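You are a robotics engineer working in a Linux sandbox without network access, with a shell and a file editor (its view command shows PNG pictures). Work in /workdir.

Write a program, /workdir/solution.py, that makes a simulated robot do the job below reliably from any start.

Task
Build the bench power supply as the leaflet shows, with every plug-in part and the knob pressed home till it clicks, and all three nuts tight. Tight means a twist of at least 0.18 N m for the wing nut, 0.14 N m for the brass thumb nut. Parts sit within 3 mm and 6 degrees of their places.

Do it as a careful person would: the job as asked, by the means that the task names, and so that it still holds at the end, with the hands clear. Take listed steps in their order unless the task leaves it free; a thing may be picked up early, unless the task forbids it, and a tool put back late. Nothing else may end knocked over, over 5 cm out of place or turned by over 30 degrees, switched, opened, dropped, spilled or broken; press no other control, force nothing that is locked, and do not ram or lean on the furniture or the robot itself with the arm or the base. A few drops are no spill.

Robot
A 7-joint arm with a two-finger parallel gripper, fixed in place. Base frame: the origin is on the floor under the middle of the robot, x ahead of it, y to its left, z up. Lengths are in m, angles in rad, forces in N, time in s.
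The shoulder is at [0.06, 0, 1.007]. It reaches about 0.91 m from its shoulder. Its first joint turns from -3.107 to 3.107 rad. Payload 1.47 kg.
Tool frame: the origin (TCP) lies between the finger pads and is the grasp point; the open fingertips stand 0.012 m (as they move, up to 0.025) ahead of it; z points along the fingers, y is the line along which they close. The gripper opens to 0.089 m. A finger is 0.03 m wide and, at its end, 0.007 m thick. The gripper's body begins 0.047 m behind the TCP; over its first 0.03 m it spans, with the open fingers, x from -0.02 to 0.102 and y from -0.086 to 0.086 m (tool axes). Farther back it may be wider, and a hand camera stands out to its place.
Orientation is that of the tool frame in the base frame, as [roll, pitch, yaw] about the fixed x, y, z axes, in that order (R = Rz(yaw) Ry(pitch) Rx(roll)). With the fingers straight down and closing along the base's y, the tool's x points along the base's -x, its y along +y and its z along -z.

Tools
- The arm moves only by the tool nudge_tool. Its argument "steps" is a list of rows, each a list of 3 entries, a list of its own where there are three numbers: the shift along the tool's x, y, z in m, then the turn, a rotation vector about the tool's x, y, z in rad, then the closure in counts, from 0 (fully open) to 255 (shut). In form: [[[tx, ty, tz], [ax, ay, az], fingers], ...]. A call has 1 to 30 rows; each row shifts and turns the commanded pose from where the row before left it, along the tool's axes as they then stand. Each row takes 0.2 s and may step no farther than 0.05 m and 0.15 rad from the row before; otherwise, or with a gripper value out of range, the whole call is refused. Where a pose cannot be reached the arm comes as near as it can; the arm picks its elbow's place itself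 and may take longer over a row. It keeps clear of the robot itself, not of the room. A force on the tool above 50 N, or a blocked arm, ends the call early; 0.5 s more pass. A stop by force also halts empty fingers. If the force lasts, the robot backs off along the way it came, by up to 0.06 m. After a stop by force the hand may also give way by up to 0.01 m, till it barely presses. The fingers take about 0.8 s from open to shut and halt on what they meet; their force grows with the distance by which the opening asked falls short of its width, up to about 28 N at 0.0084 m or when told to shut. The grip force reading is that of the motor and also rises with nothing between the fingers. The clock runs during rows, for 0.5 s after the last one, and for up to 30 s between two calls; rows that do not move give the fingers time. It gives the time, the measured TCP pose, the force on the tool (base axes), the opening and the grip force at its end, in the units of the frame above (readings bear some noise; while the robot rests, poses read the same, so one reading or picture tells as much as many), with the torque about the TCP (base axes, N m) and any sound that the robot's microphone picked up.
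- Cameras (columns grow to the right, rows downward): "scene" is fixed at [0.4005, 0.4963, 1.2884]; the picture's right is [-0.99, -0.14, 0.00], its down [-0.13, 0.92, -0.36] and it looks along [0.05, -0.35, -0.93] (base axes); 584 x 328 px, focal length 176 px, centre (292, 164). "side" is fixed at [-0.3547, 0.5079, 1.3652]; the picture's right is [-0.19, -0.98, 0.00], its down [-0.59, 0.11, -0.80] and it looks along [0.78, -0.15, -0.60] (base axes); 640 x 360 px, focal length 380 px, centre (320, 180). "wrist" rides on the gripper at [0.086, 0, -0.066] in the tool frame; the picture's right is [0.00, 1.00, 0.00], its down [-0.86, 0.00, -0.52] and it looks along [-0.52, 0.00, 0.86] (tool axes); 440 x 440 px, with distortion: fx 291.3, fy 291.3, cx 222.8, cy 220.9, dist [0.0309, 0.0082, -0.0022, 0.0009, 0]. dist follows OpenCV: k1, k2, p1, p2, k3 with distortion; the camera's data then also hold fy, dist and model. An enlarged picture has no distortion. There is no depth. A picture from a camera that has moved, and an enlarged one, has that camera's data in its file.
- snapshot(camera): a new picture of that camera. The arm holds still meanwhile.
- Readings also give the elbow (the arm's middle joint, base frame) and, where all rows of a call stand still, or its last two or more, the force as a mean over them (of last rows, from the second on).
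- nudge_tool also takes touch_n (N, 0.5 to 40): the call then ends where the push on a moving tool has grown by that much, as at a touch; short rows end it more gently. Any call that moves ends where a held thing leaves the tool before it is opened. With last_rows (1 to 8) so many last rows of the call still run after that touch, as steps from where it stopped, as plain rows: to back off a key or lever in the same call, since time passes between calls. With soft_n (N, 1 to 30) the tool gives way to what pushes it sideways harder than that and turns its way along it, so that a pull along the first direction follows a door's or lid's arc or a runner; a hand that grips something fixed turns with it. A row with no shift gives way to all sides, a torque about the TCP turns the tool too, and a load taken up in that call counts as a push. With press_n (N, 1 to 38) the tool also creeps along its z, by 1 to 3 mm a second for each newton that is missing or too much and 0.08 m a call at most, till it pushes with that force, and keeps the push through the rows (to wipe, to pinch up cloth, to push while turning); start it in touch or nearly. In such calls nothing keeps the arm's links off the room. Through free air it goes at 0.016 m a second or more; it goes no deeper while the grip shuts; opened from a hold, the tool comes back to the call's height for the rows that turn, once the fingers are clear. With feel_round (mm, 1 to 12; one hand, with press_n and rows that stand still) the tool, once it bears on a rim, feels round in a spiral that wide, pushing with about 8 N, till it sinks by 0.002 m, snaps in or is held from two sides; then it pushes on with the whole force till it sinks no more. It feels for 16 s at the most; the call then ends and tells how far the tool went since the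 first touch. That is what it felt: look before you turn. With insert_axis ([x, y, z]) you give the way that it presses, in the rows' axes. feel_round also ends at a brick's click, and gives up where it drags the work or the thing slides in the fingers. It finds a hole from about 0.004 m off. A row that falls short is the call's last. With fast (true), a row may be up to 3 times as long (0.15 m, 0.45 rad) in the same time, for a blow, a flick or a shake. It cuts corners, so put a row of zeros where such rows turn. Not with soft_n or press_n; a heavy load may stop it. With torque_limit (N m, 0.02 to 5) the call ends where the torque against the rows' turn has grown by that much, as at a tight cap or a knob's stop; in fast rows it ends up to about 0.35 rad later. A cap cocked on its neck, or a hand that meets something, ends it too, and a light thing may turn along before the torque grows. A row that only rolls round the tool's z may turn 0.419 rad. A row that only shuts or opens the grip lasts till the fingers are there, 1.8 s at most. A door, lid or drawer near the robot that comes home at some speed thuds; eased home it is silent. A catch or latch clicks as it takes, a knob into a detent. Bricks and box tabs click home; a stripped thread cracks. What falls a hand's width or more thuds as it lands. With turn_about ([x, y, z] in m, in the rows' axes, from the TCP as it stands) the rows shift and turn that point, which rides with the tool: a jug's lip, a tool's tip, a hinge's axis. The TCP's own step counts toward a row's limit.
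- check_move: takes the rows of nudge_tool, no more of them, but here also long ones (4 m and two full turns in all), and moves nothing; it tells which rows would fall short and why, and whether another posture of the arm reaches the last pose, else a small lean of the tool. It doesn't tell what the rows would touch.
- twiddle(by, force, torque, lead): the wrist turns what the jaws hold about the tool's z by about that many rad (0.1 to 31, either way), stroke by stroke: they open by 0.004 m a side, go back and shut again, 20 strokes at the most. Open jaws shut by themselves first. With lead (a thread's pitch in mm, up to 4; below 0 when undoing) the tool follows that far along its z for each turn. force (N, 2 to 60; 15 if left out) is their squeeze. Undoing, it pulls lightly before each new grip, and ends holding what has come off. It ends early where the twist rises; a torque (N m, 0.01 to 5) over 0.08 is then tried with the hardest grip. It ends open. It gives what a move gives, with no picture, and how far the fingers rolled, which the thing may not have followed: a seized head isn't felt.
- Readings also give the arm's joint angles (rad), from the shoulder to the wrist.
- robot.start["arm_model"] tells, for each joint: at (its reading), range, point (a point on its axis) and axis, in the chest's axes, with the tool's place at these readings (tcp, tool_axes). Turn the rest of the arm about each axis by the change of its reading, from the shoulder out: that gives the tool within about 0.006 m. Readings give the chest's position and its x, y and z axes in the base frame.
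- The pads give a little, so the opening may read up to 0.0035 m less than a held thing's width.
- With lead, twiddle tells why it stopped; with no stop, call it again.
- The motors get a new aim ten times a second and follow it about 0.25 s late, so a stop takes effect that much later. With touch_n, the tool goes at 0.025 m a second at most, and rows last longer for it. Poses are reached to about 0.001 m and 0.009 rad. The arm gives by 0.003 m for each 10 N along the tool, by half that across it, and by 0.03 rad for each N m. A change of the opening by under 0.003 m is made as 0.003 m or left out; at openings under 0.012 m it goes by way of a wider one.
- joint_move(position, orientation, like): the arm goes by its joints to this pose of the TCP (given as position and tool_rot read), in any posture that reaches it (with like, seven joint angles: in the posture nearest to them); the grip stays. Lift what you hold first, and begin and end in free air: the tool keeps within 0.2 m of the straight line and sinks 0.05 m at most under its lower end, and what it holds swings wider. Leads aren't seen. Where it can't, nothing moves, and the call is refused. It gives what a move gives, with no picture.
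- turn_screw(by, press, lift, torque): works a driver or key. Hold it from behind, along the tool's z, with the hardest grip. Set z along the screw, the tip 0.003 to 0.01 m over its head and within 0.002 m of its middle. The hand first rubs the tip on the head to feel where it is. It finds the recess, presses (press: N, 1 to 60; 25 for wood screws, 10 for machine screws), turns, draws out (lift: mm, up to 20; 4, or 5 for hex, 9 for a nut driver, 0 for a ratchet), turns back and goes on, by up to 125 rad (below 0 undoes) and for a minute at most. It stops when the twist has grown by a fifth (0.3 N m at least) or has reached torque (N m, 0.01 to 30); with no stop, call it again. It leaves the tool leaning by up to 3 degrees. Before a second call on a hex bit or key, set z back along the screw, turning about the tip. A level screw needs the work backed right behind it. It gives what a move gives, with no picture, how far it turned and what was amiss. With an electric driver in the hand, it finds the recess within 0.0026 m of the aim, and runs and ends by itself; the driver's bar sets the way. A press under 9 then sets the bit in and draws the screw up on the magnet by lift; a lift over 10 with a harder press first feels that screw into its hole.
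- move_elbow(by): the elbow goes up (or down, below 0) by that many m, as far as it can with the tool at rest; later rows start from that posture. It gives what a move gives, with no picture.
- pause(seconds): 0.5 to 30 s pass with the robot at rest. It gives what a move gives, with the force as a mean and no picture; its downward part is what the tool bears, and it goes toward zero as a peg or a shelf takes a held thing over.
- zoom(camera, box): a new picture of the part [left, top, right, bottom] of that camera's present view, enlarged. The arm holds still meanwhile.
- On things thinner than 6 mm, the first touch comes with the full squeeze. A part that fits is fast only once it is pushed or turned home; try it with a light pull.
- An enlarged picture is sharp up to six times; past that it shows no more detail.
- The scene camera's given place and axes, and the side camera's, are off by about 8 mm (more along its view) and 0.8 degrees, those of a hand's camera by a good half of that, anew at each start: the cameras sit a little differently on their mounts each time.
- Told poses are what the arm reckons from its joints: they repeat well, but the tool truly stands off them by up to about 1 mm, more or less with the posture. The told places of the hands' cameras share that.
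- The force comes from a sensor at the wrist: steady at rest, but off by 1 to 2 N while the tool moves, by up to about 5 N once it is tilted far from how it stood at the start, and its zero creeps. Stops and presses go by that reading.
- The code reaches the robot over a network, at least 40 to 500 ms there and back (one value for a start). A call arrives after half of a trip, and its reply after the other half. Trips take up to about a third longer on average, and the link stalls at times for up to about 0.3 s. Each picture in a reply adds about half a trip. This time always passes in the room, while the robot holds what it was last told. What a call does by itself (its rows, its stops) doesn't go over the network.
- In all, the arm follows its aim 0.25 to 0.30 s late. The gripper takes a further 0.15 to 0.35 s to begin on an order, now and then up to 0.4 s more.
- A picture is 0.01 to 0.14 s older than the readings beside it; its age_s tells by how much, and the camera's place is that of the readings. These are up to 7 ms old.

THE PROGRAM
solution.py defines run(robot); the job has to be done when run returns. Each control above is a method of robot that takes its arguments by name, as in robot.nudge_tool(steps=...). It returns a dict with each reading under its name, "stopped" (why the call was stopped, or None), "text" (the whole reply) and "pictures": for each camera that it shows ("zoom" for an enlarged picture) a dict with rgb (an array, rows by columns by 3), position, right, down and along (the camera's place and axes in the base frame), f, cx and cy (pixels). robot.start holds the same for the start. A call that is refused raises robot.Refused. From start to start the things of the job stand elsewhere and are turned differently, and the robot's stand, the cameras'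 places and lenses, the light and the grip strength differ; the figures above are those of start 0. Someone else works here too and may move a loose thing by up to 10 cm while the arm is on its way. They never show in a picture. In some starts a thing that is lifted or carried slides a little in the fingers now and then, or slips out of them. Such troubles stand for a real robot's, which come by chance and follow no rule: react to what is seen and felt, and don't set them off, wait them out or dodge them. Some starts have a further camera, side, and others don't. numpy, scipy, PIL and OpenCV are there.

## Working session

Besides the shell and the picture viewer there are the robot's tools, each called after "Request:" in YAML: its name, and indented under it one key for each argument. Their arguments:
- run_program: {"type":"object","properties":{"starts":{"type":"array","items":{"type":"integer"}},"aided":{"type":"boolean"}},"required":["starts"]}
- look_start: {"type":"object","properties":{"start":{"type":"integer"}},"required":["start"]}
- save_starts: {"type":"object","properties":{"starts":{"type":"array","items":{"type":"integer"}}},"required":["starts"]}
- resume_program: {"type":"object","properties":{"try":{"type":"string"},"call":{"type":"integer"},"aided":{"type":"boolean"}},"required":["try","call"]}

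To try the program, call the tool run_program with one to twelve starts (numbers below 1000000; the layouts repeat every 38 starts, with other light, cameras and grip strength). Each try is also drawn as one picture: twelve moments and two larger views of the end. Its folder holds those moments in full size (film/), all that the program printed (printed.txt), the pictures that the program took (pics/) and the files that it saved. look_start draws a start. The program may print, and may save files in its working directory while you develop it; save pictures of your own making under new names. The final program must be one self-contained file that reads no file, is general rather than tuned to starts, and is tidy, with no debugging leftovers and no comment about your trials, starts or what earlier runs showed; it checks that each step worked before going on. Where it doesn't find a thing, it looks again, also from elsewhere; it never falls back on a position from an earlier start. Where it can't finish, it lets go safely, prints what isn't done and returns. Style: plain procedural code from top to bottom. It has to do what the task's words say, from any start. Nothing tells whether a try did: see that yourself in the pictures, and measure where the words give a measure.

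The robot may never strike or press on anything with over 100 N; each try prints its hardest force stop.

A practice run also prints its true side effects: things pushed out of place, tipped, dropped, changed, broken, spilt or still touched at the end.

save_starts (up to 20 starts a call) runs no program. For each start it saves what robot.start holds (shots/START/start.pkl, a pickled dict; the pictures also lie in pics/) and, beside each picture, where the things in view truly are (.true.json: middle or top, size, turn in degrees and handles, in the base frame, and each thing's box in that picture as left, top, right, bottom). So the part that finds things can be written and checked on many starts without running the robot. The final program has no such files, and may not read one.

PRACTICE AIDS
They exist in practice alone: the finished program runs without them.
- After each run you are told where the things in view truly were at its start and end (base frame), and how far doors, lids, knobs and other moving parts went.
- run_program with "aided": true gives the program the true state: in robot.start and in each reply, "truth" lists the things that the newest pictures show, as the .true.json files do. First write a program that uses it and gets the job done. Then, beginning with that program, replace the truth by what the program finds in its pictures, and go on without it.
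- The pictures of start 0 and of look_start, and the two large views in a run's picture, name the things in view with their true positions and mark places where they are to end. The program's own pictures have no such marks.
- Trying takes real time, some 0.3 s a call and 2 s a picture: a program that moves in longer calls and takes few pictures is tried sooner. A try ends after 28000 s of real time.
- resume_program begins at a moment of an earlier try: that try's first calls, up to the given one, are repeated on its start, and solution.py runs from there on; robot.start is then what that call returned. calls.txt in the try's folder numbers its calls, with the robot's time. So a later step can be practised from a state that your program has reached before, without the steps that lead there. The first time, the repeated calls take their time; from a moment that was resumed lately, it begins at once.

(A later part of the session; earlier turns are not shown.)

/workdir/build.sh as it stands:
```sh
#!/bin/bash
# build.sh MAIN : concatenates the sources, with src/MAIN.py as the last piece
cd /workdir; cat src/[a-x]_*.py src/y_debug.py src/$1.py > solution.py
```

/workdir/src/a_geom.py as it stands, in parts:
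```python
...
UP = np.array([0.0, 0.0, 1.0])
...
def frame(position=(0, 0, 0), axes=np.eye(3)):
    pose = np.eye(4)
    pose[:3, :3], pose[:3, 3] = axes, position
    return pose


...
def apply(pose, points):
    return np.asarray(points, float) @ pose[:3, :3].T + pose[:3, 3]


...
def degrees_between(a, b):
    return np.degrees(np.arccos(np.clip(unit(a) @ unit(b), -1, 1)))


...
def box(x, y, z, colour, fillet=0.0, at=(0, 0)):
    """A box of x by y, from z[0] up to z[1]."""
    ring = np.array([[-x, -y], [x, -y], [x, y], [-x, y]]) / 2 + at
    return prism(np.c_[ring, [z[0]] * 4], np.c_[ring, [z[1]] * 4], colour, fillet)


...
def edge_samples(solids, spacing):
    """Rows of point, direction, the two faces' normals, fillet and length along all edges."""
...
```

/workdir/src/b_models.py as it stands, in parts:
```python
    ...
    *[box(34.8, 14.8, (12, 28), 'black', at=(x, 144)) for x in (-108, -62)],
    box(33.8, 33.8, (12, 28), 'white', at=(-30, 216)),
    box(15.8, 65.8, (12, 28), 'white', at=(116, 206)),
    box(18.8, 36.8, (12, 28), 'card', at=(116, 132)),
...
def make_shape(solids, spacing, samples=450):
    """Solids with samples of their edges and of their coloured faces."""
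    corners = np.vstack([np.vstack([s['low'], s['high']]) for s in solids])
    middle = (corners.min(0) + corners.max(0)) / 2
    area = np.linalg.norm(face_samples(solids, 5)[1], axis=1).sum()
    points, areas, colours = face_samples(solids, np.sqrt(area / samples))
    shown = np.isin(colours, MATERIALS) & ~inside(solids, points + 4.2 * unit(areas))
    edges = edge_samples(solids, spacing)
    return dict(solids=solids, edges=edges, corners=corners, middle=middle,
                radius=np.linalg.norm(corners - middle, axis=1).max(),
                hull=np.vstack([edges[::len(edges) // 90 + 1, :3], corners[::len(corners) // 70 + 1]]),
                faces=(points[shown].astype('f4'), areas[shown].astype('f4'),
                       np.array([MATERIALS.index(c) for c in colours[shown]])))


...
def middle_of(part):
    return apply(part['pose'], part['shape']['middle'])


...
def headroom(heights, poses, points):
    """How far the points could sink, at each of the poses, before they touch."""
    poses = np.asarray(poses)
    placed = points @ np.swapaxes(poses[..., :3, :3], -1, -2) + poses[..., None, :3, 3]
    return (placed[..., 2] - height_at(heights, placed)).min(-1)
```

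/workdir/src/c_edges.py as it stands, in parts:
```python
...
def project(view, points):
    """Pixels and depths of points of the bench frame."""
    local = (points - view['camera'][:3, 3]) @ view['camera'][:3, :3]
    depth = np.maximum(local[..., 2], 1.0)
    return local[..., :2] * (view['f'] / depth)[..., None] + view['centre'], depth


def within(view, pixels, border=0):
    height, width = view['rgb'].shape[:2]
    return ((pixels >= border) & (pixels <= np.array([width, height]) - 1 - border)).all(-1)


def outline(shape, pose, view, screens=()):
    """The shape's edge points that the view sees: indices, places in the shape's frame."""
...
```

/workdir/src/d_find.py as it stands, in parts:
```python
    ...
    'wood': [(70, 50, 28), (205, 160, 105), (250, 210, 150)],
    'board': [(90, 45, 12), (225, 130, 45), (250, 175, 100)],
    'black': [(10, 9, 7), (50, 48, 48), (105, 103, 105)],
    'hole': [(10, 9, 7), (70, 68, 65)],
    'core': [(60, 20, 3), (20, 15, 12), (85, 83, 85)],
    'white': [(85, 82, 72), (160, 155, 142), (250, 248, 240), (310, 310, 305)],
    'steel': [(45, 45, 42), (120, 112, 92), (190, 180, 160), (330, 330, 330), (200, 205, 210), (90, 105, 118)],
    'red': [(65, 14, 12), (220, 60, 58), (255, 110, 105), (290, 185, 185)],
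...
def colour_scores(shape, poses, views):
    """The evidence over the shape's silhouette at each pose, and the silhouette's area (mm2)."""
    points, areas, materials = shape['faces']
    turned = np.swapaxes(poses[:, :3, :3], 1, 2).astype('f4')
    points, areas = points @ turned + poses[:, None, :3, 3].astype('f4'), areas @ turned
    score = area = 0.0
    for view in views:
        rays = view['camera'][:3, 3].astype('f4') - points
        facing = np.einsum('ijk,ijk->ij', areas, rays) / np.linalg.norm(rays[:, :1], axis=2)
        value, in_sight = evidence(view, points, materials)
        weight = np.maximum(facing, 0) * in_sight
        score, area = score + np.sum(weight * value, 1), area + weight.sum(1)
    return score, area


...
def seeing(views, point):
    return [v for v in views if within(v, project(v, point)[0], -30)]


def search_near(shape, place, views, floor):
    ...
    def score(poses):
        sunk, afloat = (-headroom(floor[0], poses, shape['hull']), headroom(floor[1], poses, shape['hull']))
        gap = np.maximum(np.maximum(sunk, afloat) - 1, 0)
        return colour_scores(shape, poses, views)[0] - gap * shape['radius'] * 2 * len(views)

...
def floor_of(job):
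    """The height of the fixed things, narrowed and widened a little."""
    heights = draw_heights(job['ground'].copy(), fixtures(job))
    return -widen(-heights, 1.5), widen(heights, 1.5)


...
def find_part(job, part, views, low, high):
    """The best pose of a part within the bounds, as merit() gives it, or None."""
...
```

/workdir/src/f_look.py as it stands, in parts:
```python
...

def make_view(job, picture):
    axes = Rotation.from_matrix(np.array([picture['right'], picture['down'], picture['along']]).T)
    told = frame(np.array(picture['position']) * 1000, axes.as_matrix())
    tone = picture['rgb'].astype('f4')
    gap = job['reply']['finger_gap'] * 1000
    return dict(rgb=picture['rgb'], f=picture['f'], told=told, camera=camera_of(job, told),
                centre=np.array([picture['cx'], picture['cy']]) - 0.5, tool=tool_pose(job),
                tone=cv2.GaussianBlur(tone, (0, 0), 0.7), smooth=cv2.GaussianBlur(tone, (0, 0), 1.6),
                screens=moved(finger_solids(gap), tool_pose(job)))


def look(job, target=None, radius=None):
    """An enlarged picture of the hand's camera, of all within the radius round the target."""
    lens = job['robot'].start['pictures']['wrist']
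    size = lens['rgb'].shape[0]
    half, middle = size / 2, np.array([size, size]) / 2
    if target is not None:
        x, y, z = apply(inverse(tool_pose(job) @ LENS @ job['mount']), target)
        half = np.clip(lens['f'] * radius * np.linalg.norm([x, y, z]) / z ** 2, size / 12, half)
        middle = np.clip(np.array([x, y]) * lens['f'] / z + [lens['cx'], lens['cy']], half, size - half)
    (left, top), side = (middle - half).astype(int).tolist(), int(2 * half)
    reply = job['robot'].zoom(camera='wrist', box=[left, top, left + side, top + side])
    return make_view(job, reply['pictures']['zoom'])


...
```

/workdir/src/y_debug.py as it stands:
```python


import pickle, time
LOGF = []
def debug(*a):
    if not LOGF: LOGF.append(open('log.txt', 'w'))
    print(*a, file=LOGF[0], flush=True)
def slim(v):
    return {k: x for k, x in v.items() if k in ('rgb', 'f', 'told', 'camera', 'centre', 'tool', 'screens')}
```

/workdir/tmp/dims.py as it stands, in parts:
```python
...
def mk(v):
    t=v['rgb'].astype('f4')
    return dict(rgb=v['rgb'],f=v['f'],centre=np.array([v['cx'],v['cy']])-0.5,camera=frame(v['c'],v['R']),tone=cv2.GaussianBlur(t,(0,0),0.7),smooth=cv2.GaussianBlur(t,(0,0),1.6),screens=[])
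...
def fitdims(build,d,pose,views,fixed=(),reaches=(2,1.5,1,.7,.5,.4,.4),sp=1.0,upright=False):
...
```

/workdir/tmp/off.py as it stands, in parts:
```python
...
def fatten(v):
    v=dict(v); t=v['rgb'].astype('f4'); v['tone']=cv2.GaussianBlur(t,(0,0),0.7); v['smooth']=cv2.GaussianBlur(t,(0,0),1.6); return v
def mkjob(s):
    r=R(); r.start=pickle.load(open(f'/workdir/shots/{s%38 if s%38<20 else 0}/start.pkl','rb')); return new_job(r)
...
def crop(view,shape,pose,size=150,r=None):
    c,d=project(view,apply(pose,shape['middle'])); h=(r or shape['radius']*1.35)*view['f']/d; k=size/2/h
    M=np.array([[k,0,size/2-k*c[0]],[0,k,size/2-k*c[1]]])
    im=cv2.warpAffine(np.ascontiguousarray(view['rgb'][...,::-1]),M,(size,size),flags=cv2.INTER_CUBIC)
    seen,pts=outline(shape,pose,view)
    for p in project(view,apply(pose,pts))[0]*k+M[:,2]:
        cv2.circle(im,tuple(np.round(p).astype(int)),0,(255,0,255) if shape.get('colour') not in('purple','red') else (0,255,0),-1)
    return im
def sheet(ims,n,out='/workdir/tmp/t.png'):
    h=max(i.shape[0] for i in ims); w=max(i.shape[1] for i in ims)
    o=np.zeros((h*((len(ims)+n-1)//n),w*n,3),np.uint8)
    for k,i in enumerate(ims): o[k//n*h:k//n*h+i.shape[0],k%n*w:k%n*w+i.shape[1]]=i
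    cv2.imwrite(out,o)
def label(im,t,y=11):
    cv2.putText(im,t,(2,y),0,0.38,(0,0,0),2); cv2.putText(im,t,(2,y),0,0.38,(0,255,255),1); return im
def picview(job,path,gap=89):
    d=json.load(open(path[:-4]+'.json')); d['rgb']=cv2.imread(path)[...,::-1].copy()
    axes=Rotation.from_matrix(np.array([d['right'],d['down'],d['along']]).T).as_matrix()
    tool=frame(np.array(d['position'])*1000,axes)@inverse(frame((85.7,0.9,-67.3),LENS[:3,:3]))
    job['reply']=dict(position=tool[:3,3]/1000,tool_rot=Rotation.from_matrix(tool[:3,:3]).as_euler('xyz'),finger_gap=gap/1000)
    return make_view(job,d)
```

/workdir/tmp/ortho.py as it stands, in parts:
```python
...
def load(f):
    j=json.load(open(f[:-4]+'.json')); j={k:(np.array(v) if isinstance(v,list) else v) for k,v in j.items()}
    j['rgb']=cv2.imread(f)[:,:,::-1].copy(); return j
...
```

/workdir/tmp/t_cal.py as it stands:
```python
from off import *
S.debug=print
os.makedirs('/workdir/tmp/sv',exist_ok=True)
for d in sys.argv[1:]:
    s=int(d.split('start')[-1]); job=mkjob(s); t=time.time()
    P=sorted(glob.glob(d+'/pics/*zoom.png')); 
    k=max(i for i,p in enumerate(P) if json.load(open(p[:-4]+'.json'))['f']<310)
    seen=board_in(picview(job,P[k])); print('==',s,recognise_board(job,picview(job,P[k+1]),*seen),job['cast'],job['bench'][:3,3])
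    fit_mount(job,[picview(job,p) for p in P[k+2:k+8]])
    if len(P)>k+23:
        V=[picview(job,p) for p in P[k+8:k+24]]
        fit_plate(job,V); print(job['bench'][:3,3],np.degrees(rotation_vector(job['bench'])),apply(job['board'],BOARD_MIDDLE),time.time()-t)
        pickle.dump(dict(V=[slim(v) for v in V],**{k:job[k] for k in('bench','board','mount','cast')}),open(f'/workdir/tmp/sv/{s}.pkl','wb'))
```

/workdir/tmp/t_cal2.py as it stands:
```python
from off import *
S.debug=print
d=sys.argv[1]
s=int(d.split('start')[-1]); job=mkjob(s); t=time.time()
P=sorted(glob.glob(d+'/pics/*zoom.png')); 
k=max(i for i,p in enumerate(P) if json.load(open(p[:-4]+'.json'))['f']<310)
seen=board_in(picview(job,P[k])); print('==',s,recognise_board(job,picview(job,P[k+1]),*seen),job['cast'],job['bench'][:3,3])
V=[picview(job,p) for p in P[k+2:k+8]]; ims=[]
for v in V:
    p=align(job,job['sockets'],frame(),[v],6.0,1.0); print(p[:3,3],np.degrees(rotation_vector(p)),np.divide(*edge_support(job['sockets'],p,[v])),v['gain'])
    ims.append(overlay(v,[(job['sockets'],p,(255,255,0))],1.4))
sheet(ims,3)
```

View /workdir/tmp/t.png

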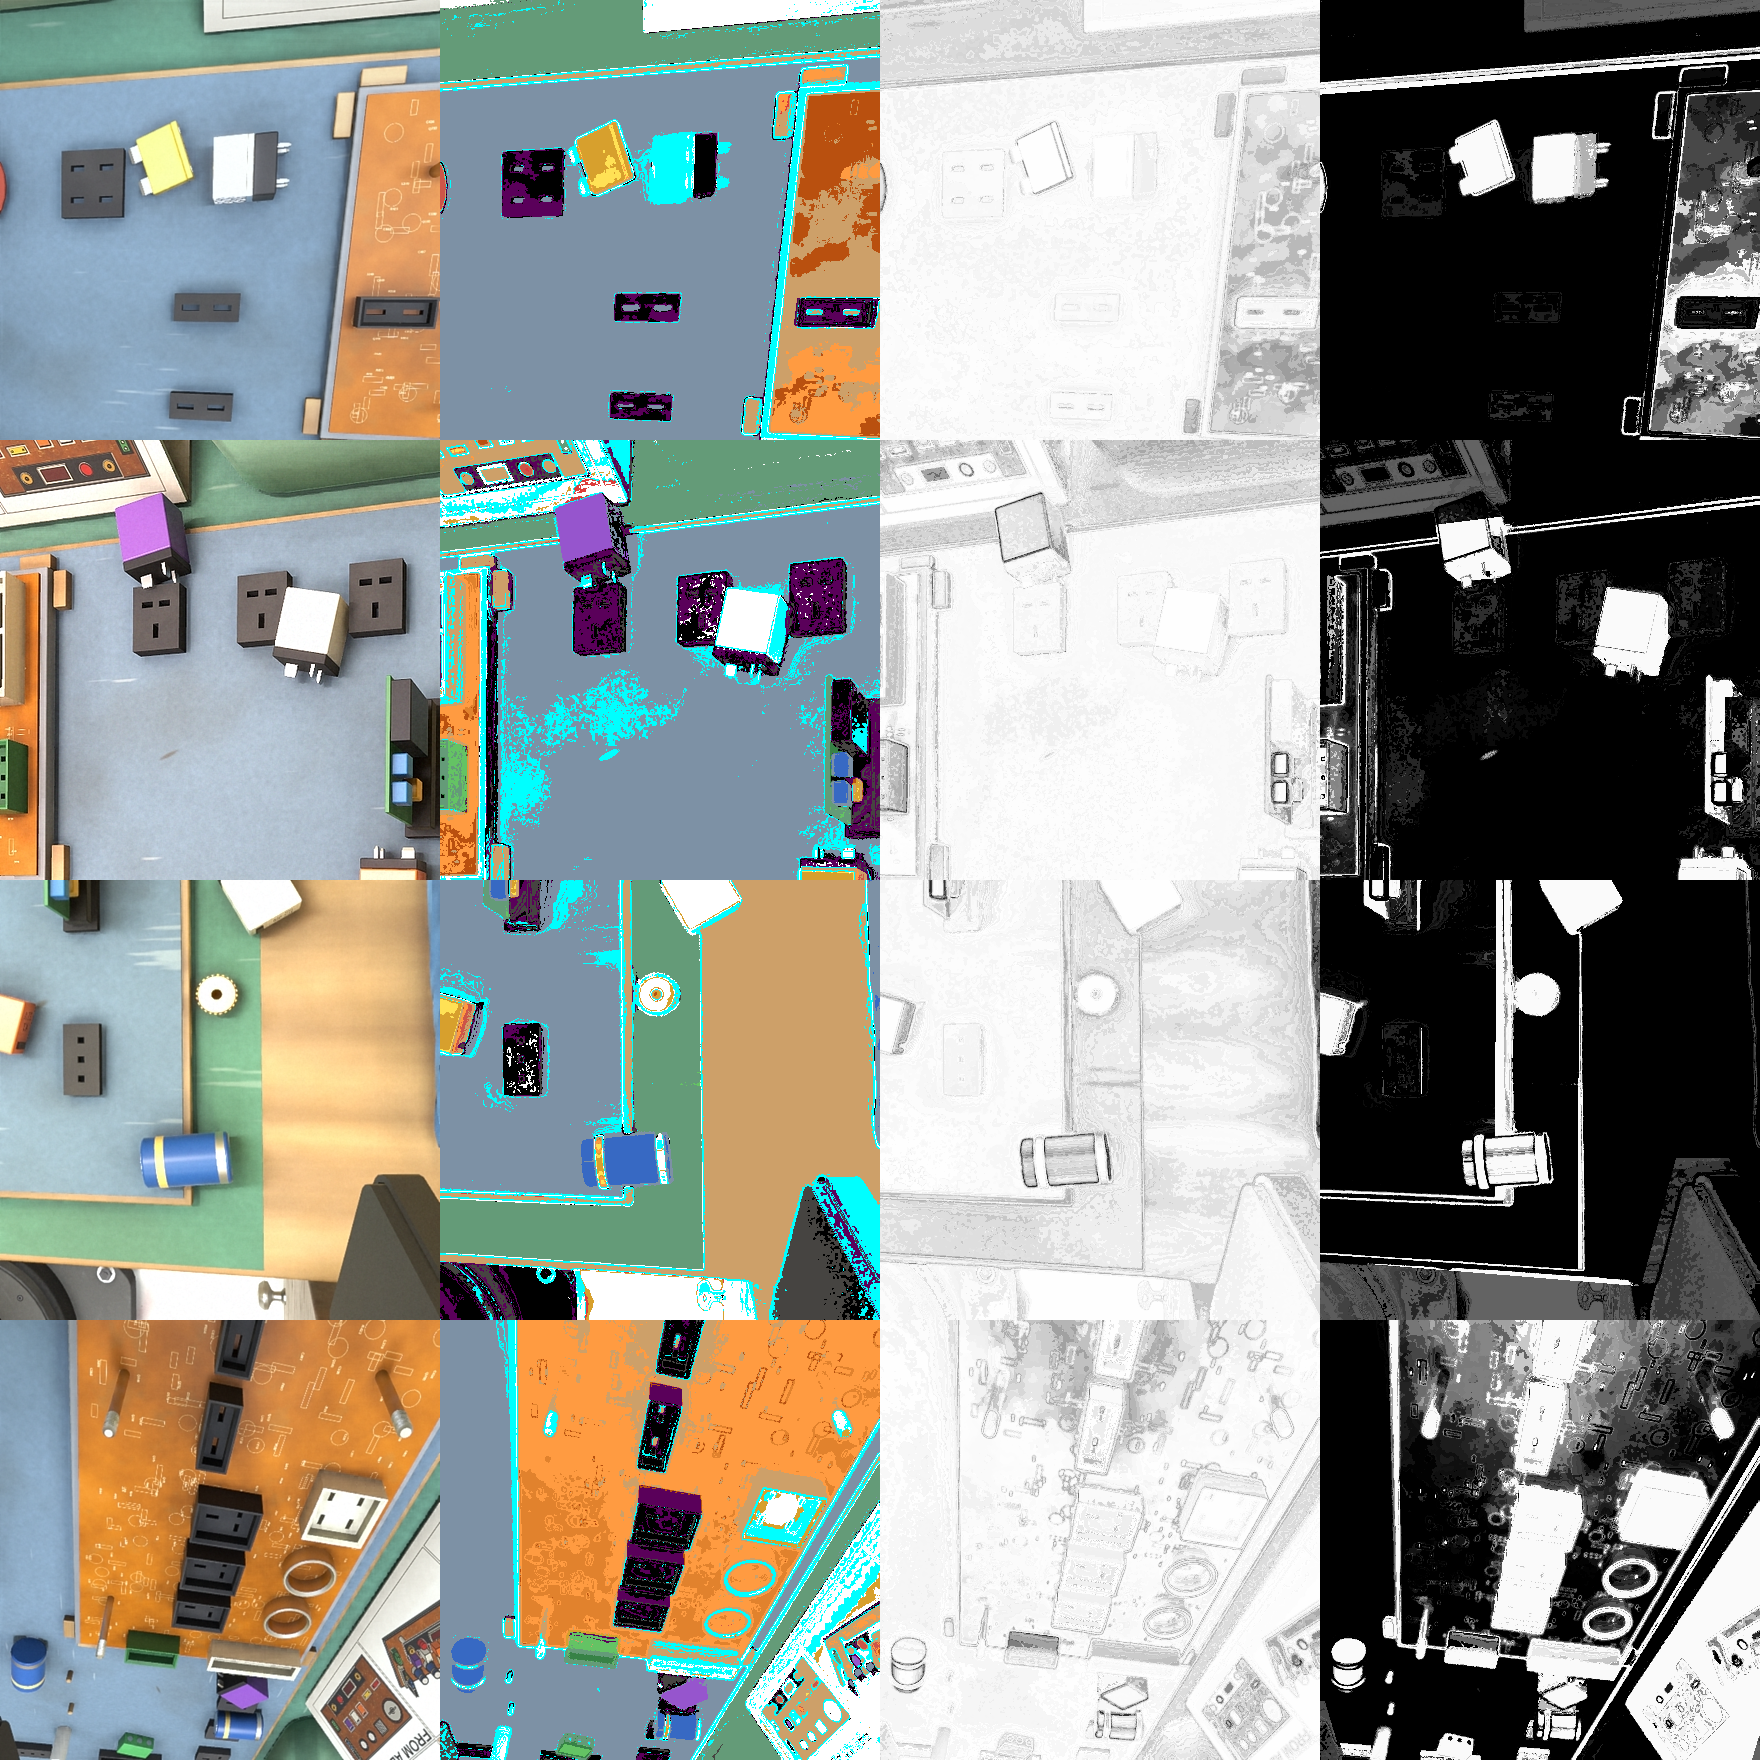

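```bash
cd /workdir/tmp && cat dims.py | head -50; python3 - <<'E'
import pickle,numpy as np
V=pickle.load(open('V0.pkl','rb')); print(type(V),len(V))
ks=list(V.keys()) if isinstance(V,dict) else None
print(ks if ks else [ (v.get('name'),) for v in V][:80])
E
```

```text
import pickle,sys
exec(open('src/a_geom.py').read()); exec(open('src/c_edges.py').read())
V=pickle.load(open('tmp/V0.pkl','rb'))
def mk(v):
    t=v['rgb'].astype('f4')
    return dict(rgb=v['rgb'],f=v['f'],centre=np.array([v['cx'],v['cy']])-0.5,camera=frame(v['c'],v['R']),tone=cv2.GaussianBlur(t,(0,0),0.7),smooth=cv2.GaussianBlur(t,(0,0),1.6),screens=[])
def shp(sol,sp=1.0): return dict(solids=sol,edges=edge_samples(sol,sp))
def draw(shape,pose,v,sz=440):
    im=cv2.resize(v['rgb'][:,:,::-1],(sz,sz),interpolation=cv2.INTER_CUBIC).copy(); s=sz/440
    seen,p=outline(shape,pose,v)
    for q in project(v,apply(pose,p))[0]: cv2.circle(im,(int((q[0]+.5)*s*16-8),int((q[1]+.5)*s*16-8)),14,(255,0,255),-1,cv2.LINE_AA,4)
    return im[::-1,::-1]
def fitdims(build,d,pose,views,fixed=(),reaches=(2,1.5,1,.7,.5,.4,.4),sp=1.0,upright=False):
    keys=[k for k in d if k not in fixed]
    for reach in reaches:
        sh=shp(build(**d),sp); ms=[m for m in (match_edges(sh,pose,v,reach) for v in views) if m]
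        dE=[]
        for k in keys:
            e=edge_samples(build(**{**d,k:d[k]+1e-4}),sp)
            dE.append((e[:,:3]-sh['edges'][:,:3])/1e-4 if len(e)==len(sh['edges']) else sh['edges'][:,:3]*0)
        dE=np.array(dE).reshape(len(keys),len(sh['edges']),3)
        def err(x):
            D=np.tensordot(x[6:],dE,1)
            return np.concatenate([misfit({**m,'points':m['points']+D[m['seen']]},pose@twist(x[:6])) for m in ms])
        w=np.concatenate([m['strength']*m['length'] for m in ms])
        damp=np.r_[[.3]*3,[3]*3,[.5]*len(keys)]
        if upright: damp[:6]=upright
        x=solve(err,w,6+len(keys),reach,lambda x:x*damp)
        pose=pose@twist(x[:6]); d={**d,**{k:d[k]+x[6+i] for i,k in enumerate(keys)}}
    sh=shp(build(**d),sp)
    print({k:round(float(v),2) for k,v in d.items()},'pos',np.round(pose[:3,3],2),'z',np.round(pose[:3,2],3),'sup',np.round(edge_support(sh,pose,views)))
    return sh,pose,d
def truthpose(c,zdir,xdir,mid):
    z=unit(zdir); x=unit(xdir); R=np.array([x,np.cross(z,x),z]).T
    return frame(np.array(c)-R@[0,0,mid],R)
def hd(a): return np.array([np.cos(np.radians(a)),np.sin(np.radians(a)),0])
<class 'dict'> 22
['board', 'pad', 'disc', 'trafo', 'rect', 'fuse', 'knob', 'wing', 'panel1', 'panel2', 'spacer', 'cap', 'relay', 'card', 'term', 'nut', 'hrelay', 'hterm', 'hfuse', 'hrect', 'fingers', 'fingersz']
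```

```bash
cd /workdir && cat > tmp/dims6.py <<'E'
exec(open('tmp/dims.py').read())
vs=[mk(v) for v in V['board']]; print(len(vs),[round(v['f']) for v in vs])
def sock(w,l,top,wall,floor):
    return [box(w,l,(12,floor),'k'),*[box(wall,l,(floor,top),'k',at=(s*(w-wall)/2,0)) for s in(-1,1)],*[box(w-2*wall,wall,(floor,top),'k',at=(0,s*(l-wall)/2)) for s in(-1,1)]]
ims=[]
for at,w,l in (((-30,216),33.8,33.8),((26,158),26.8,33.8),((-62,144),34.8,14.8),((116,206),15.8,65.8),((116,132),18.8,36.8)):
    p=frame((*at,0)); good=[v for v in vs if within(v,project(v,np.array([*at,25.]))[0],25)]
    sh,pose,d=fitdims(sock,dict(w=w,l=l,top=28,wall=2.2,floor=20),p,good,upright=[.3,.3,30,300,300,3],reaches=(1,1,.7,.5,.4,.4))
    good.sort(key=lambda v:-v['f']/np.linalg.norm(v['camera'][:3,3]-[*at,25]))
    for v in good[:2]:
        c,dd=project(v,np.array([*at,22.])); k=350/(50*v['f']/dd)
        M=np.array([[k,0,175-k*c[0]],[0,k,175-k*c[1]]]); im=cv2.warpAffine(np.ascontiguousarray(v['rgb'][...,::-1]),M,(350,350),flags=cv2.INTER_CUBIC)
        im=(255*(im/255)**0.6).astype('u1')
        for q in project(v,apply(pose,outline(sh,pose,v)[1]))[0]*k+M[:,2]: cv2.circle(im,(int(q[0]),int(q[1])),0,(255,0,255),-1)
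        ims.append(im)
cv2.imwrite('tmp/t.png',np.vstack([np.hstack(ims[0::2]),np.hstack(ims[1::2])]))
E
python3 tmp/dims6.py
```

```text
52 [917, 920, 917, 920, 958, 876, 958, 877, 893, 834, 1003, 944, 918, 920, 918, 919, 804, 805, 1036, 1036, 799, 887, 958, 1044, 918, 918, 917, 917, 1003, 943, 893, 830, 919, 918, 919, 918, 1036, 1036, 805, 804, 950, 1044, 793, 881, 1364, 1365, 1364, 1366, 1424, 1427, 1424, 1428]
{'w': 33.91, 'l': 34.04, 'top': 28.65, 'wall': 3.08, 'floor': 22.08} pos [-3.0500e+01  2.1641e+02  1.0000e-02] z [ 0.003 -0.001  1.   ] sup [3791. 5995.]
{'w': 26.66, 'l': 33.69, 'top': 28.11, 'wall': 2.44, 'floor': 20.8} pos [2.5690e+01 1.5834e+02 2.0000e-02] z [ 0.002 -0.001  1.   ] sup [5358. 8284.]
{'w': 34.76, 'l': 14.75, 'top': 28.49, 'wall': 2.4, 'floor': 20.59} pos [-6.2410e+01  1.4426e+02  2.0000e-02] z [0.001 0.002 1.   ] sup [3674. 6244.]
{'w': 14.82, 'l': 66.01, 'top': 28.51, 'wall': 1.79, 'floor': 19.72} pos [115.89 206.45   0.  ] z [-0. -0.  1.] sup [2253. 4814.]
{'w': 18.75, 'l': 36.79, 'top': 28.35, 'wall': 2.45, 'floor': 20.62} pos [1.1588e+02 1.3225e+02 1.0000e-02] z [-0.003 -0.     1.   ] sup [1882. 3420.]
```

View /workdir/tmp/t.png

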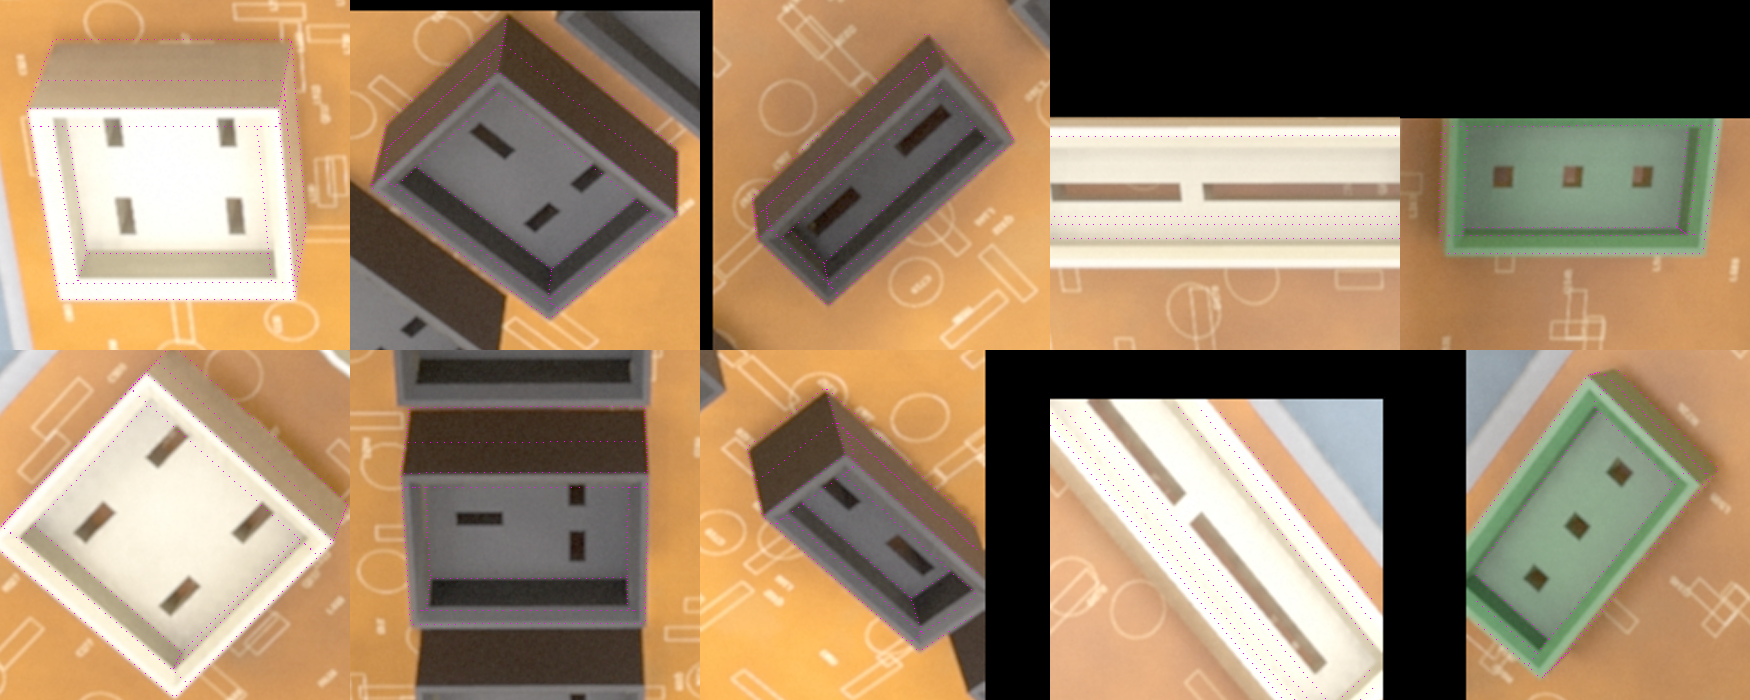

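```bash
cd /workdir
python3 - <<'E'
s=open('/workdir/src/d_find.py').read()
s=s.replace("""        facing = np.einsum('ijk,ijk->ij', areas, rays) / np.linalg.norm(rays[:, :1], axis=2)
""","""        facing = np.einsum('ijk,ijk->ij', areas, rays) * view['range'] ** 2
        facing /= np.linalg.norm(rays.mean(1, keepdims=True), axis=2) ** 3
""")
s=s.replace("'board': [(90, 45, 12), (225, 130, 45), (250, 175, 100)],","'board': [(80, 40, 8), (190, 110, 42), (225, 135, 25), (150, 85, 12), (170, 105, 60), (235, 165, 105)],")
s=s.replace("'white': [(85, 82, 72), (160, 155, 142), (250, 248, 240), (310, 310, 305)],","'white': [(85, 82, 72), (160, 155, 142), (250, 248, 240), (310, 310, 305)],\n    'ivory': [(100, 78, 50), (175, 150, 112), (235, 230, 210), (290, 288, 275), (130, 125, 105)],")
s=s.replace("'black': [(10, 9, 7), (50, 48, 48), (105, 103, 105)],","'black': [(45, 32, 20), (10, 9, 7), (50, 48, 48), (105, 103, 105)],")
open('/workdir/src/d_find.py','w').write(s)
s=open('/workdir/src/b_models.py').read()
s=s.replace("box(33.8, 33.8, (12, 28), 'white'","box(33.8, 33.8, (12, 28), 'ivory'").replace("box(15.8, 65.8, (12, 28), 'white'","box(15.8, 65.8, (12, 28), 'ivory'")
open('/workdir/src/b_models.py','w').write(s)
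s=open('/workdir/src/f_look.py').read()
s=s.replace("def make_view(job, picture):","def make_view(job, picture, distance):").replace("told=told, camera","told=told, range=distance, camera")
s=s.replace("    half, middle = size / 2, np.array([size, size]) / 2\n","    half, middle, distance = size / 2, np.array([size, size]) / 2, 450.0\n")
s=s.replace("        half = np.clip(lens['f'] * radius * np.linalg.norm([x, y, z]) / z ** 2","        distance = float(np.linalg.norm([x, y, z]))\n        half = np.clip(lens['f'] * radius * distance / z ** 2")
s=s.replace("reply['pictures']['zoom'])","reply['pictures']['zoom'], distance)")
open('/workdir/src/f_look.py','w').write(s)
s=open('/workdir/src/y_debug.py').read()
s=s.replace("'screens')","'screens', 'range')")
open('/workdir/src/y_debug.py','w').write(s)
s=open('/workdir/tmp/off.py').read()
s=s.replace("def picview(job,path,gap=89):","def picview(job,path,gap=89,dist=300.):").replace("make_view(job,d)","make_view(job,d,dist)")
open('/workdir/tmp/off.py','w').write(s)
s=open('/workdir/tmp/t_cal.py').read()
s=s.replace("picview(job,P[k+1])","picview(job,P[k+1],dist=500.)").replace("V=[picview(job,p) for p in P[k+8","V=[picview(job,p,dist=430.) for p in P[k+8")
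open('/workdir/tmp/t_cal.py','w').write(s)
E
./build.sh z_survey; cd tmp; python3 t_cal2.py ../runs/010_start9; python3 t_cal.py ../runs/009_start0 ../runs/010_start*
```

```text
board [np.float32(-0.31), np.float32(0.66)]
== 9 True [0.97 1.   1.  ] [361.87 329.28 755.41]
[-1.56  0.24  0.24] [-0.   -0.   -0.09] 0.7683417257589348 [0.89 0.91 0.92]
[-7.9   1.91 -1.16] [ 0.01 -0.    0.04] 0.8165567603364708 [1.13 1.16 1.17]
[-4.98  3.21 -0.72] [ 0.   -0.    0.01] 0.8752393702938549 [0.94 0.97 0.97]
[-1.35 -1.27 -0.26] [ 0.   -0.   -0.03] 0.8191720196903737 [1.19 1.23 1.23]
[-0.74 -1.78 -0.51] [-0.    0.   -0.01] 0.8795342512816476 [0.96 0.99 0.99]
[-1.42 -3.83 -0.58] [-0.    0.    0.03] 0.7894378302900849 [1.15 1.19 1.19]
board [np.float32(-0.38), np.float32(0.58)]
== 0 True [1.02 1.   0.98] [320.89 225.48 754.89]
calibrate [0.71 0.7  0.77 0.75 0.8  0.72] [-0.19 -0.85  5.42] [0.4  0.15 0.11] [325.4  226.28 750.34] [  0.21  -0.03 -44.87]
plate [0.01 0.01 0.27] [-0.    0.01 -0.11] 0.74
[325.42 226.28 750.61] [  0.21  -0.02 -44.98] [ -0.32 162.29  11.74] 10.39189600944519
board [np.float32(-0.38), np.float32(0.53)]
== 1 True [1.   1.   0.94] [257.53 297.96 744.71]
calibrate [0.64 0.81 0.8  0.78 0.5  0.74] [ 0.93  3.17 -5.49] [ 0.28 -0.33  0.3 ] [254.01 296.94 750.75] [  0.17  -0.09 -45.04]
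plate [-0.09 -0.    0.18] [0.   0.01 0.09] 0.83
[253.95 297.   750.94] [  0.18  -0.09 -44.95] [  0.34 162.3   11.81] 9.080079793930054
board [np.float32(-0.38), np.float32(0.63)]
== 10 True [1.02 1.   0.98] [252.1  364.37 751.76]
calibrate [0.75 0.77 0.81 0.82 0.71 0.66] [-0.2  -4.31  0.91] [-0.05  0.04 -0.69] [255.12 367.3  750.92] [ -0.08  -0.38 -44.76]
plate [-1.67 -0.24 -0.58] [-0.    0.06 -0.31] 0.67
[253.76 368.3  750.33] [ -0.06  -0.32 -45.07] [  0.77 162.55  12.58] 8.370224952697754
board [np.float32(-0.31), np.float32(0.67)]
== 2 True [1.06 1.   0.95] [289.22 329.84 748.8 ]
calibrate [0.65 0.85 0.79 0.84 0.88 0.8 ] [-4.37 -0.02 -1.32] [ 0.25  0.66 -0.3 ] [290.7  330.95 751.4 ] [ -0.06  -0.04 -44.53]
plate [-1.12  0.83  1.47] [ 0.    0.04 -0.48] 0.58
[290.48 332.32 752.87] [ -0.04  -0.01 -45.01] [ -0.23 161.48  10.52] 7.7871928215026855
board [np.float32(-0.35), np.float32(0.64)]
== 3 True [1.   1.   0.93] [361.78 265.85 764.08]
calibrate [0.75 0.81 0.84 0.81 0.9  0.84] [ 5.01 -1.97 12.46] [-0.59 -0.07  0.08] [359.25 260.86 751.79] [ -0.02   0.01 -45.22]
board [np.float32(-0.38), np.float32(0.62)]
== 4 True [0.98 1.   0.97] [341.96 -72.35 752.5 ]
calibrate [0.72 0.82 0.85 0.79 0.87 0.81] [-0.19  1.13  3.86] [-0.32  0.09 -0.33] [338.27 -71.23 751.39] [ -0.07   0.04 -89.74]
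plate [-1.23  0.17  0.33] [-0.01 -0.   -0.26] 0.66
[338.43 -70.   751.72] [ -0.07   0.05 -89.99] [  0.5  162.13  11.69] 7.813406467437744
board [np.float32(-0.33), np.float32(0.63)]
== 5 True [1.02 1.   0.94] [323.24 302.1  747.12]
calibrate [0.73 0.78 0.8  0.75 0.85 0.77] [ 3.31 -1.98 -4.7 ] [-0.53 -0.09  0.72] [324.08 297.89 751.4 ] [  0.09  -0.05 -45.29]
board [np.float32(-0.34), np.float32(0.8)]
== 6 True [1.02 1.   0.95] [287.08 -21.25 740.25]
calibrate [0.7  0.85 0.88 0.6  0.87 0.78] [-4.77 -2.69 -9.8 ] [ 0.17  0.59 -0.29] [289.76 -20.68 751.42] [  0.04   0.09 -89.35]
board [np.float32(-0.32), np.float32(0.6)]
== 7 True [1.05 1.   0.92] [343.65 -72.2  748.79]
calibrate [0.59 0.83 0.86 0.62 0.88 0.81] [-3.55  1.67 -2.89] [-0.05  0.55 -0.22] [339.16 -73.58 751.95] [ -0.09   0.1  -88.89]
plate [-2.72  0.79 -0.47] [ 0.    0.01 -1.2 ] 0.48
[339.9  -70.85 751.48] [ -0.09   0.11 -90.09] [ -0.67 161.53  12.46] 8.375229597091675
board [np.float32(-0.36), np.float32(0.63)]
== 8 True [0.95 1.   0.97] [433.16 267.84 754.8 ]
calibrate [0.56 0.75 0.79 0.77 0.78 0.74] [-0.69 -0.46  0.53] [-0.51  1.02 -0.87] [431.61 259.99 750.66] [  0.13  -0.05 -44.38]
board [np.float32(-0.31), np.float32(0.66)]
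== 9 True [0.97 1.   1.  ] [361.87 329.28 755.41]
calibrate [0.68 0.82 0.87 0.81 0.88 0.76] [-2.12 -0.19  4.42] [ 0.05 -0.19  0.02] [358.21 332.3  751.21] [  0.01   0.06 -45.25]
plate [ 1.21 -0.31  0.4 ] [ 0.   -0.02  0.26] 0.7
[358.84 331.23 751.61] [  0.     0.04 -44.99] [ -0.47 162.61  11.59] 8.621786117553711
```

```bash
cd /workdir && python3 - <<'E'
s=open('/workdir/src/b_models.py').read()
s=s.replace("""    edges = edge_samples(solids, spacing)
    return dict(solids=solids, edges=edges, corners=corners, middle=middle,
                radius=np.linalg.norm(corners - middle, axis=1).max(),
                hull=np.vstack([edges[::len(edges) // 90 + 1, :3], corners[::len(corners) // 70 + 1]]),
""","""    edges = edge_samples(solids, spacing)
    hull = np.vstack([edges[::len(edges) // 90 + 1, :3], corners[::len(corners) // 70 + 1]])
    return dict(solids=solids, edges=edges, corners=corners, middle=middle,
                radius=np.linalg.norm(corners - middle, axis=1).max(),
                hull=hull, body=hull[hull[:, 2] > -0.1],
""")
open('/workdir/src/b_models.py','w').write(s)
s=open('/workdir/src/d_find.py').read()
s=s.replace("(-headroom(floor[0], poses, shape['hull']), headroom(floor[1], poses, shape['hull']))","-headroom(floor[0], poses, shape['body']), headroom(floor[1], poses, shape['hull'])")
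open('/workdir/src/d_find.py','w').write(s)
E
./build.sh z_survey; cd tmp; cat > t_find.py <<'E'
from off import *
LEFT=['transformer','rubber pad','clamp disc','rectifier','yellow fuse','red fuse','knob','wing nut']
RIGHT=['regulator card','capacitor','purple relay','orange relay','white relay','terminal block','thumb nut','spacer']
ims=[]
for s in map(int,sys.argv[1:]):
    job=mkjob(s); D=pickle.load(open(f'sv/{s}.pkl','rb')); job.update(D); job['floor']=floor_of(job); V=[fatten(v) for v in D['V']]; t=time.time(); out=[]
    for names,views,lo,hi in ((LEFT,V[:8],(-445,-85),(-100,290)),(RIGHT,V[8:],(100,-85),(520,290))):
        for n in names:
            for p in job['parts']:
                if p['name']==n:
                    r=find_part(job,p,views,lo,hi)
                    if r is None: print('none',n); continue
                    p['pose']=r['pose']; m=middle_of(p)
                    vs=sorted(seeing(views,m),key=lambda v:np.abs(project(v,m)[0]-220).max())
                    im=crop(vs[0],p['shape'],p['pose'],112); label(im,'%.2f %.2f'%(r['colour'],r['edges'])); label(im,'%d t%.0f z%.1f'%(s,degrees_between(p['pose'][:3,2],UP),headroom(job['floor'][0],p['pose'],p['shape']['hull'])),108); ims.append(im)
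    print(s,time.time()-t)
    pickle.dump([p['pose'] for p in job['parts']],open(f'sv/{s}_poses.pkl','wb'))
sheet(ims,16 if len(sys.argv)<4 else 16)
E
python3 t_find.py 0 1 2 4 7 9 10
```

```text
0 34.81771183013916
none regulator card
1 41.651111125946045
none regulator card
2 41.971925258636475
none regulator card
4 34.031877517700195
none regulator card
7 20.302520513534546
none regulator card
9 18.794947385787964
10 18.795726776123047
```

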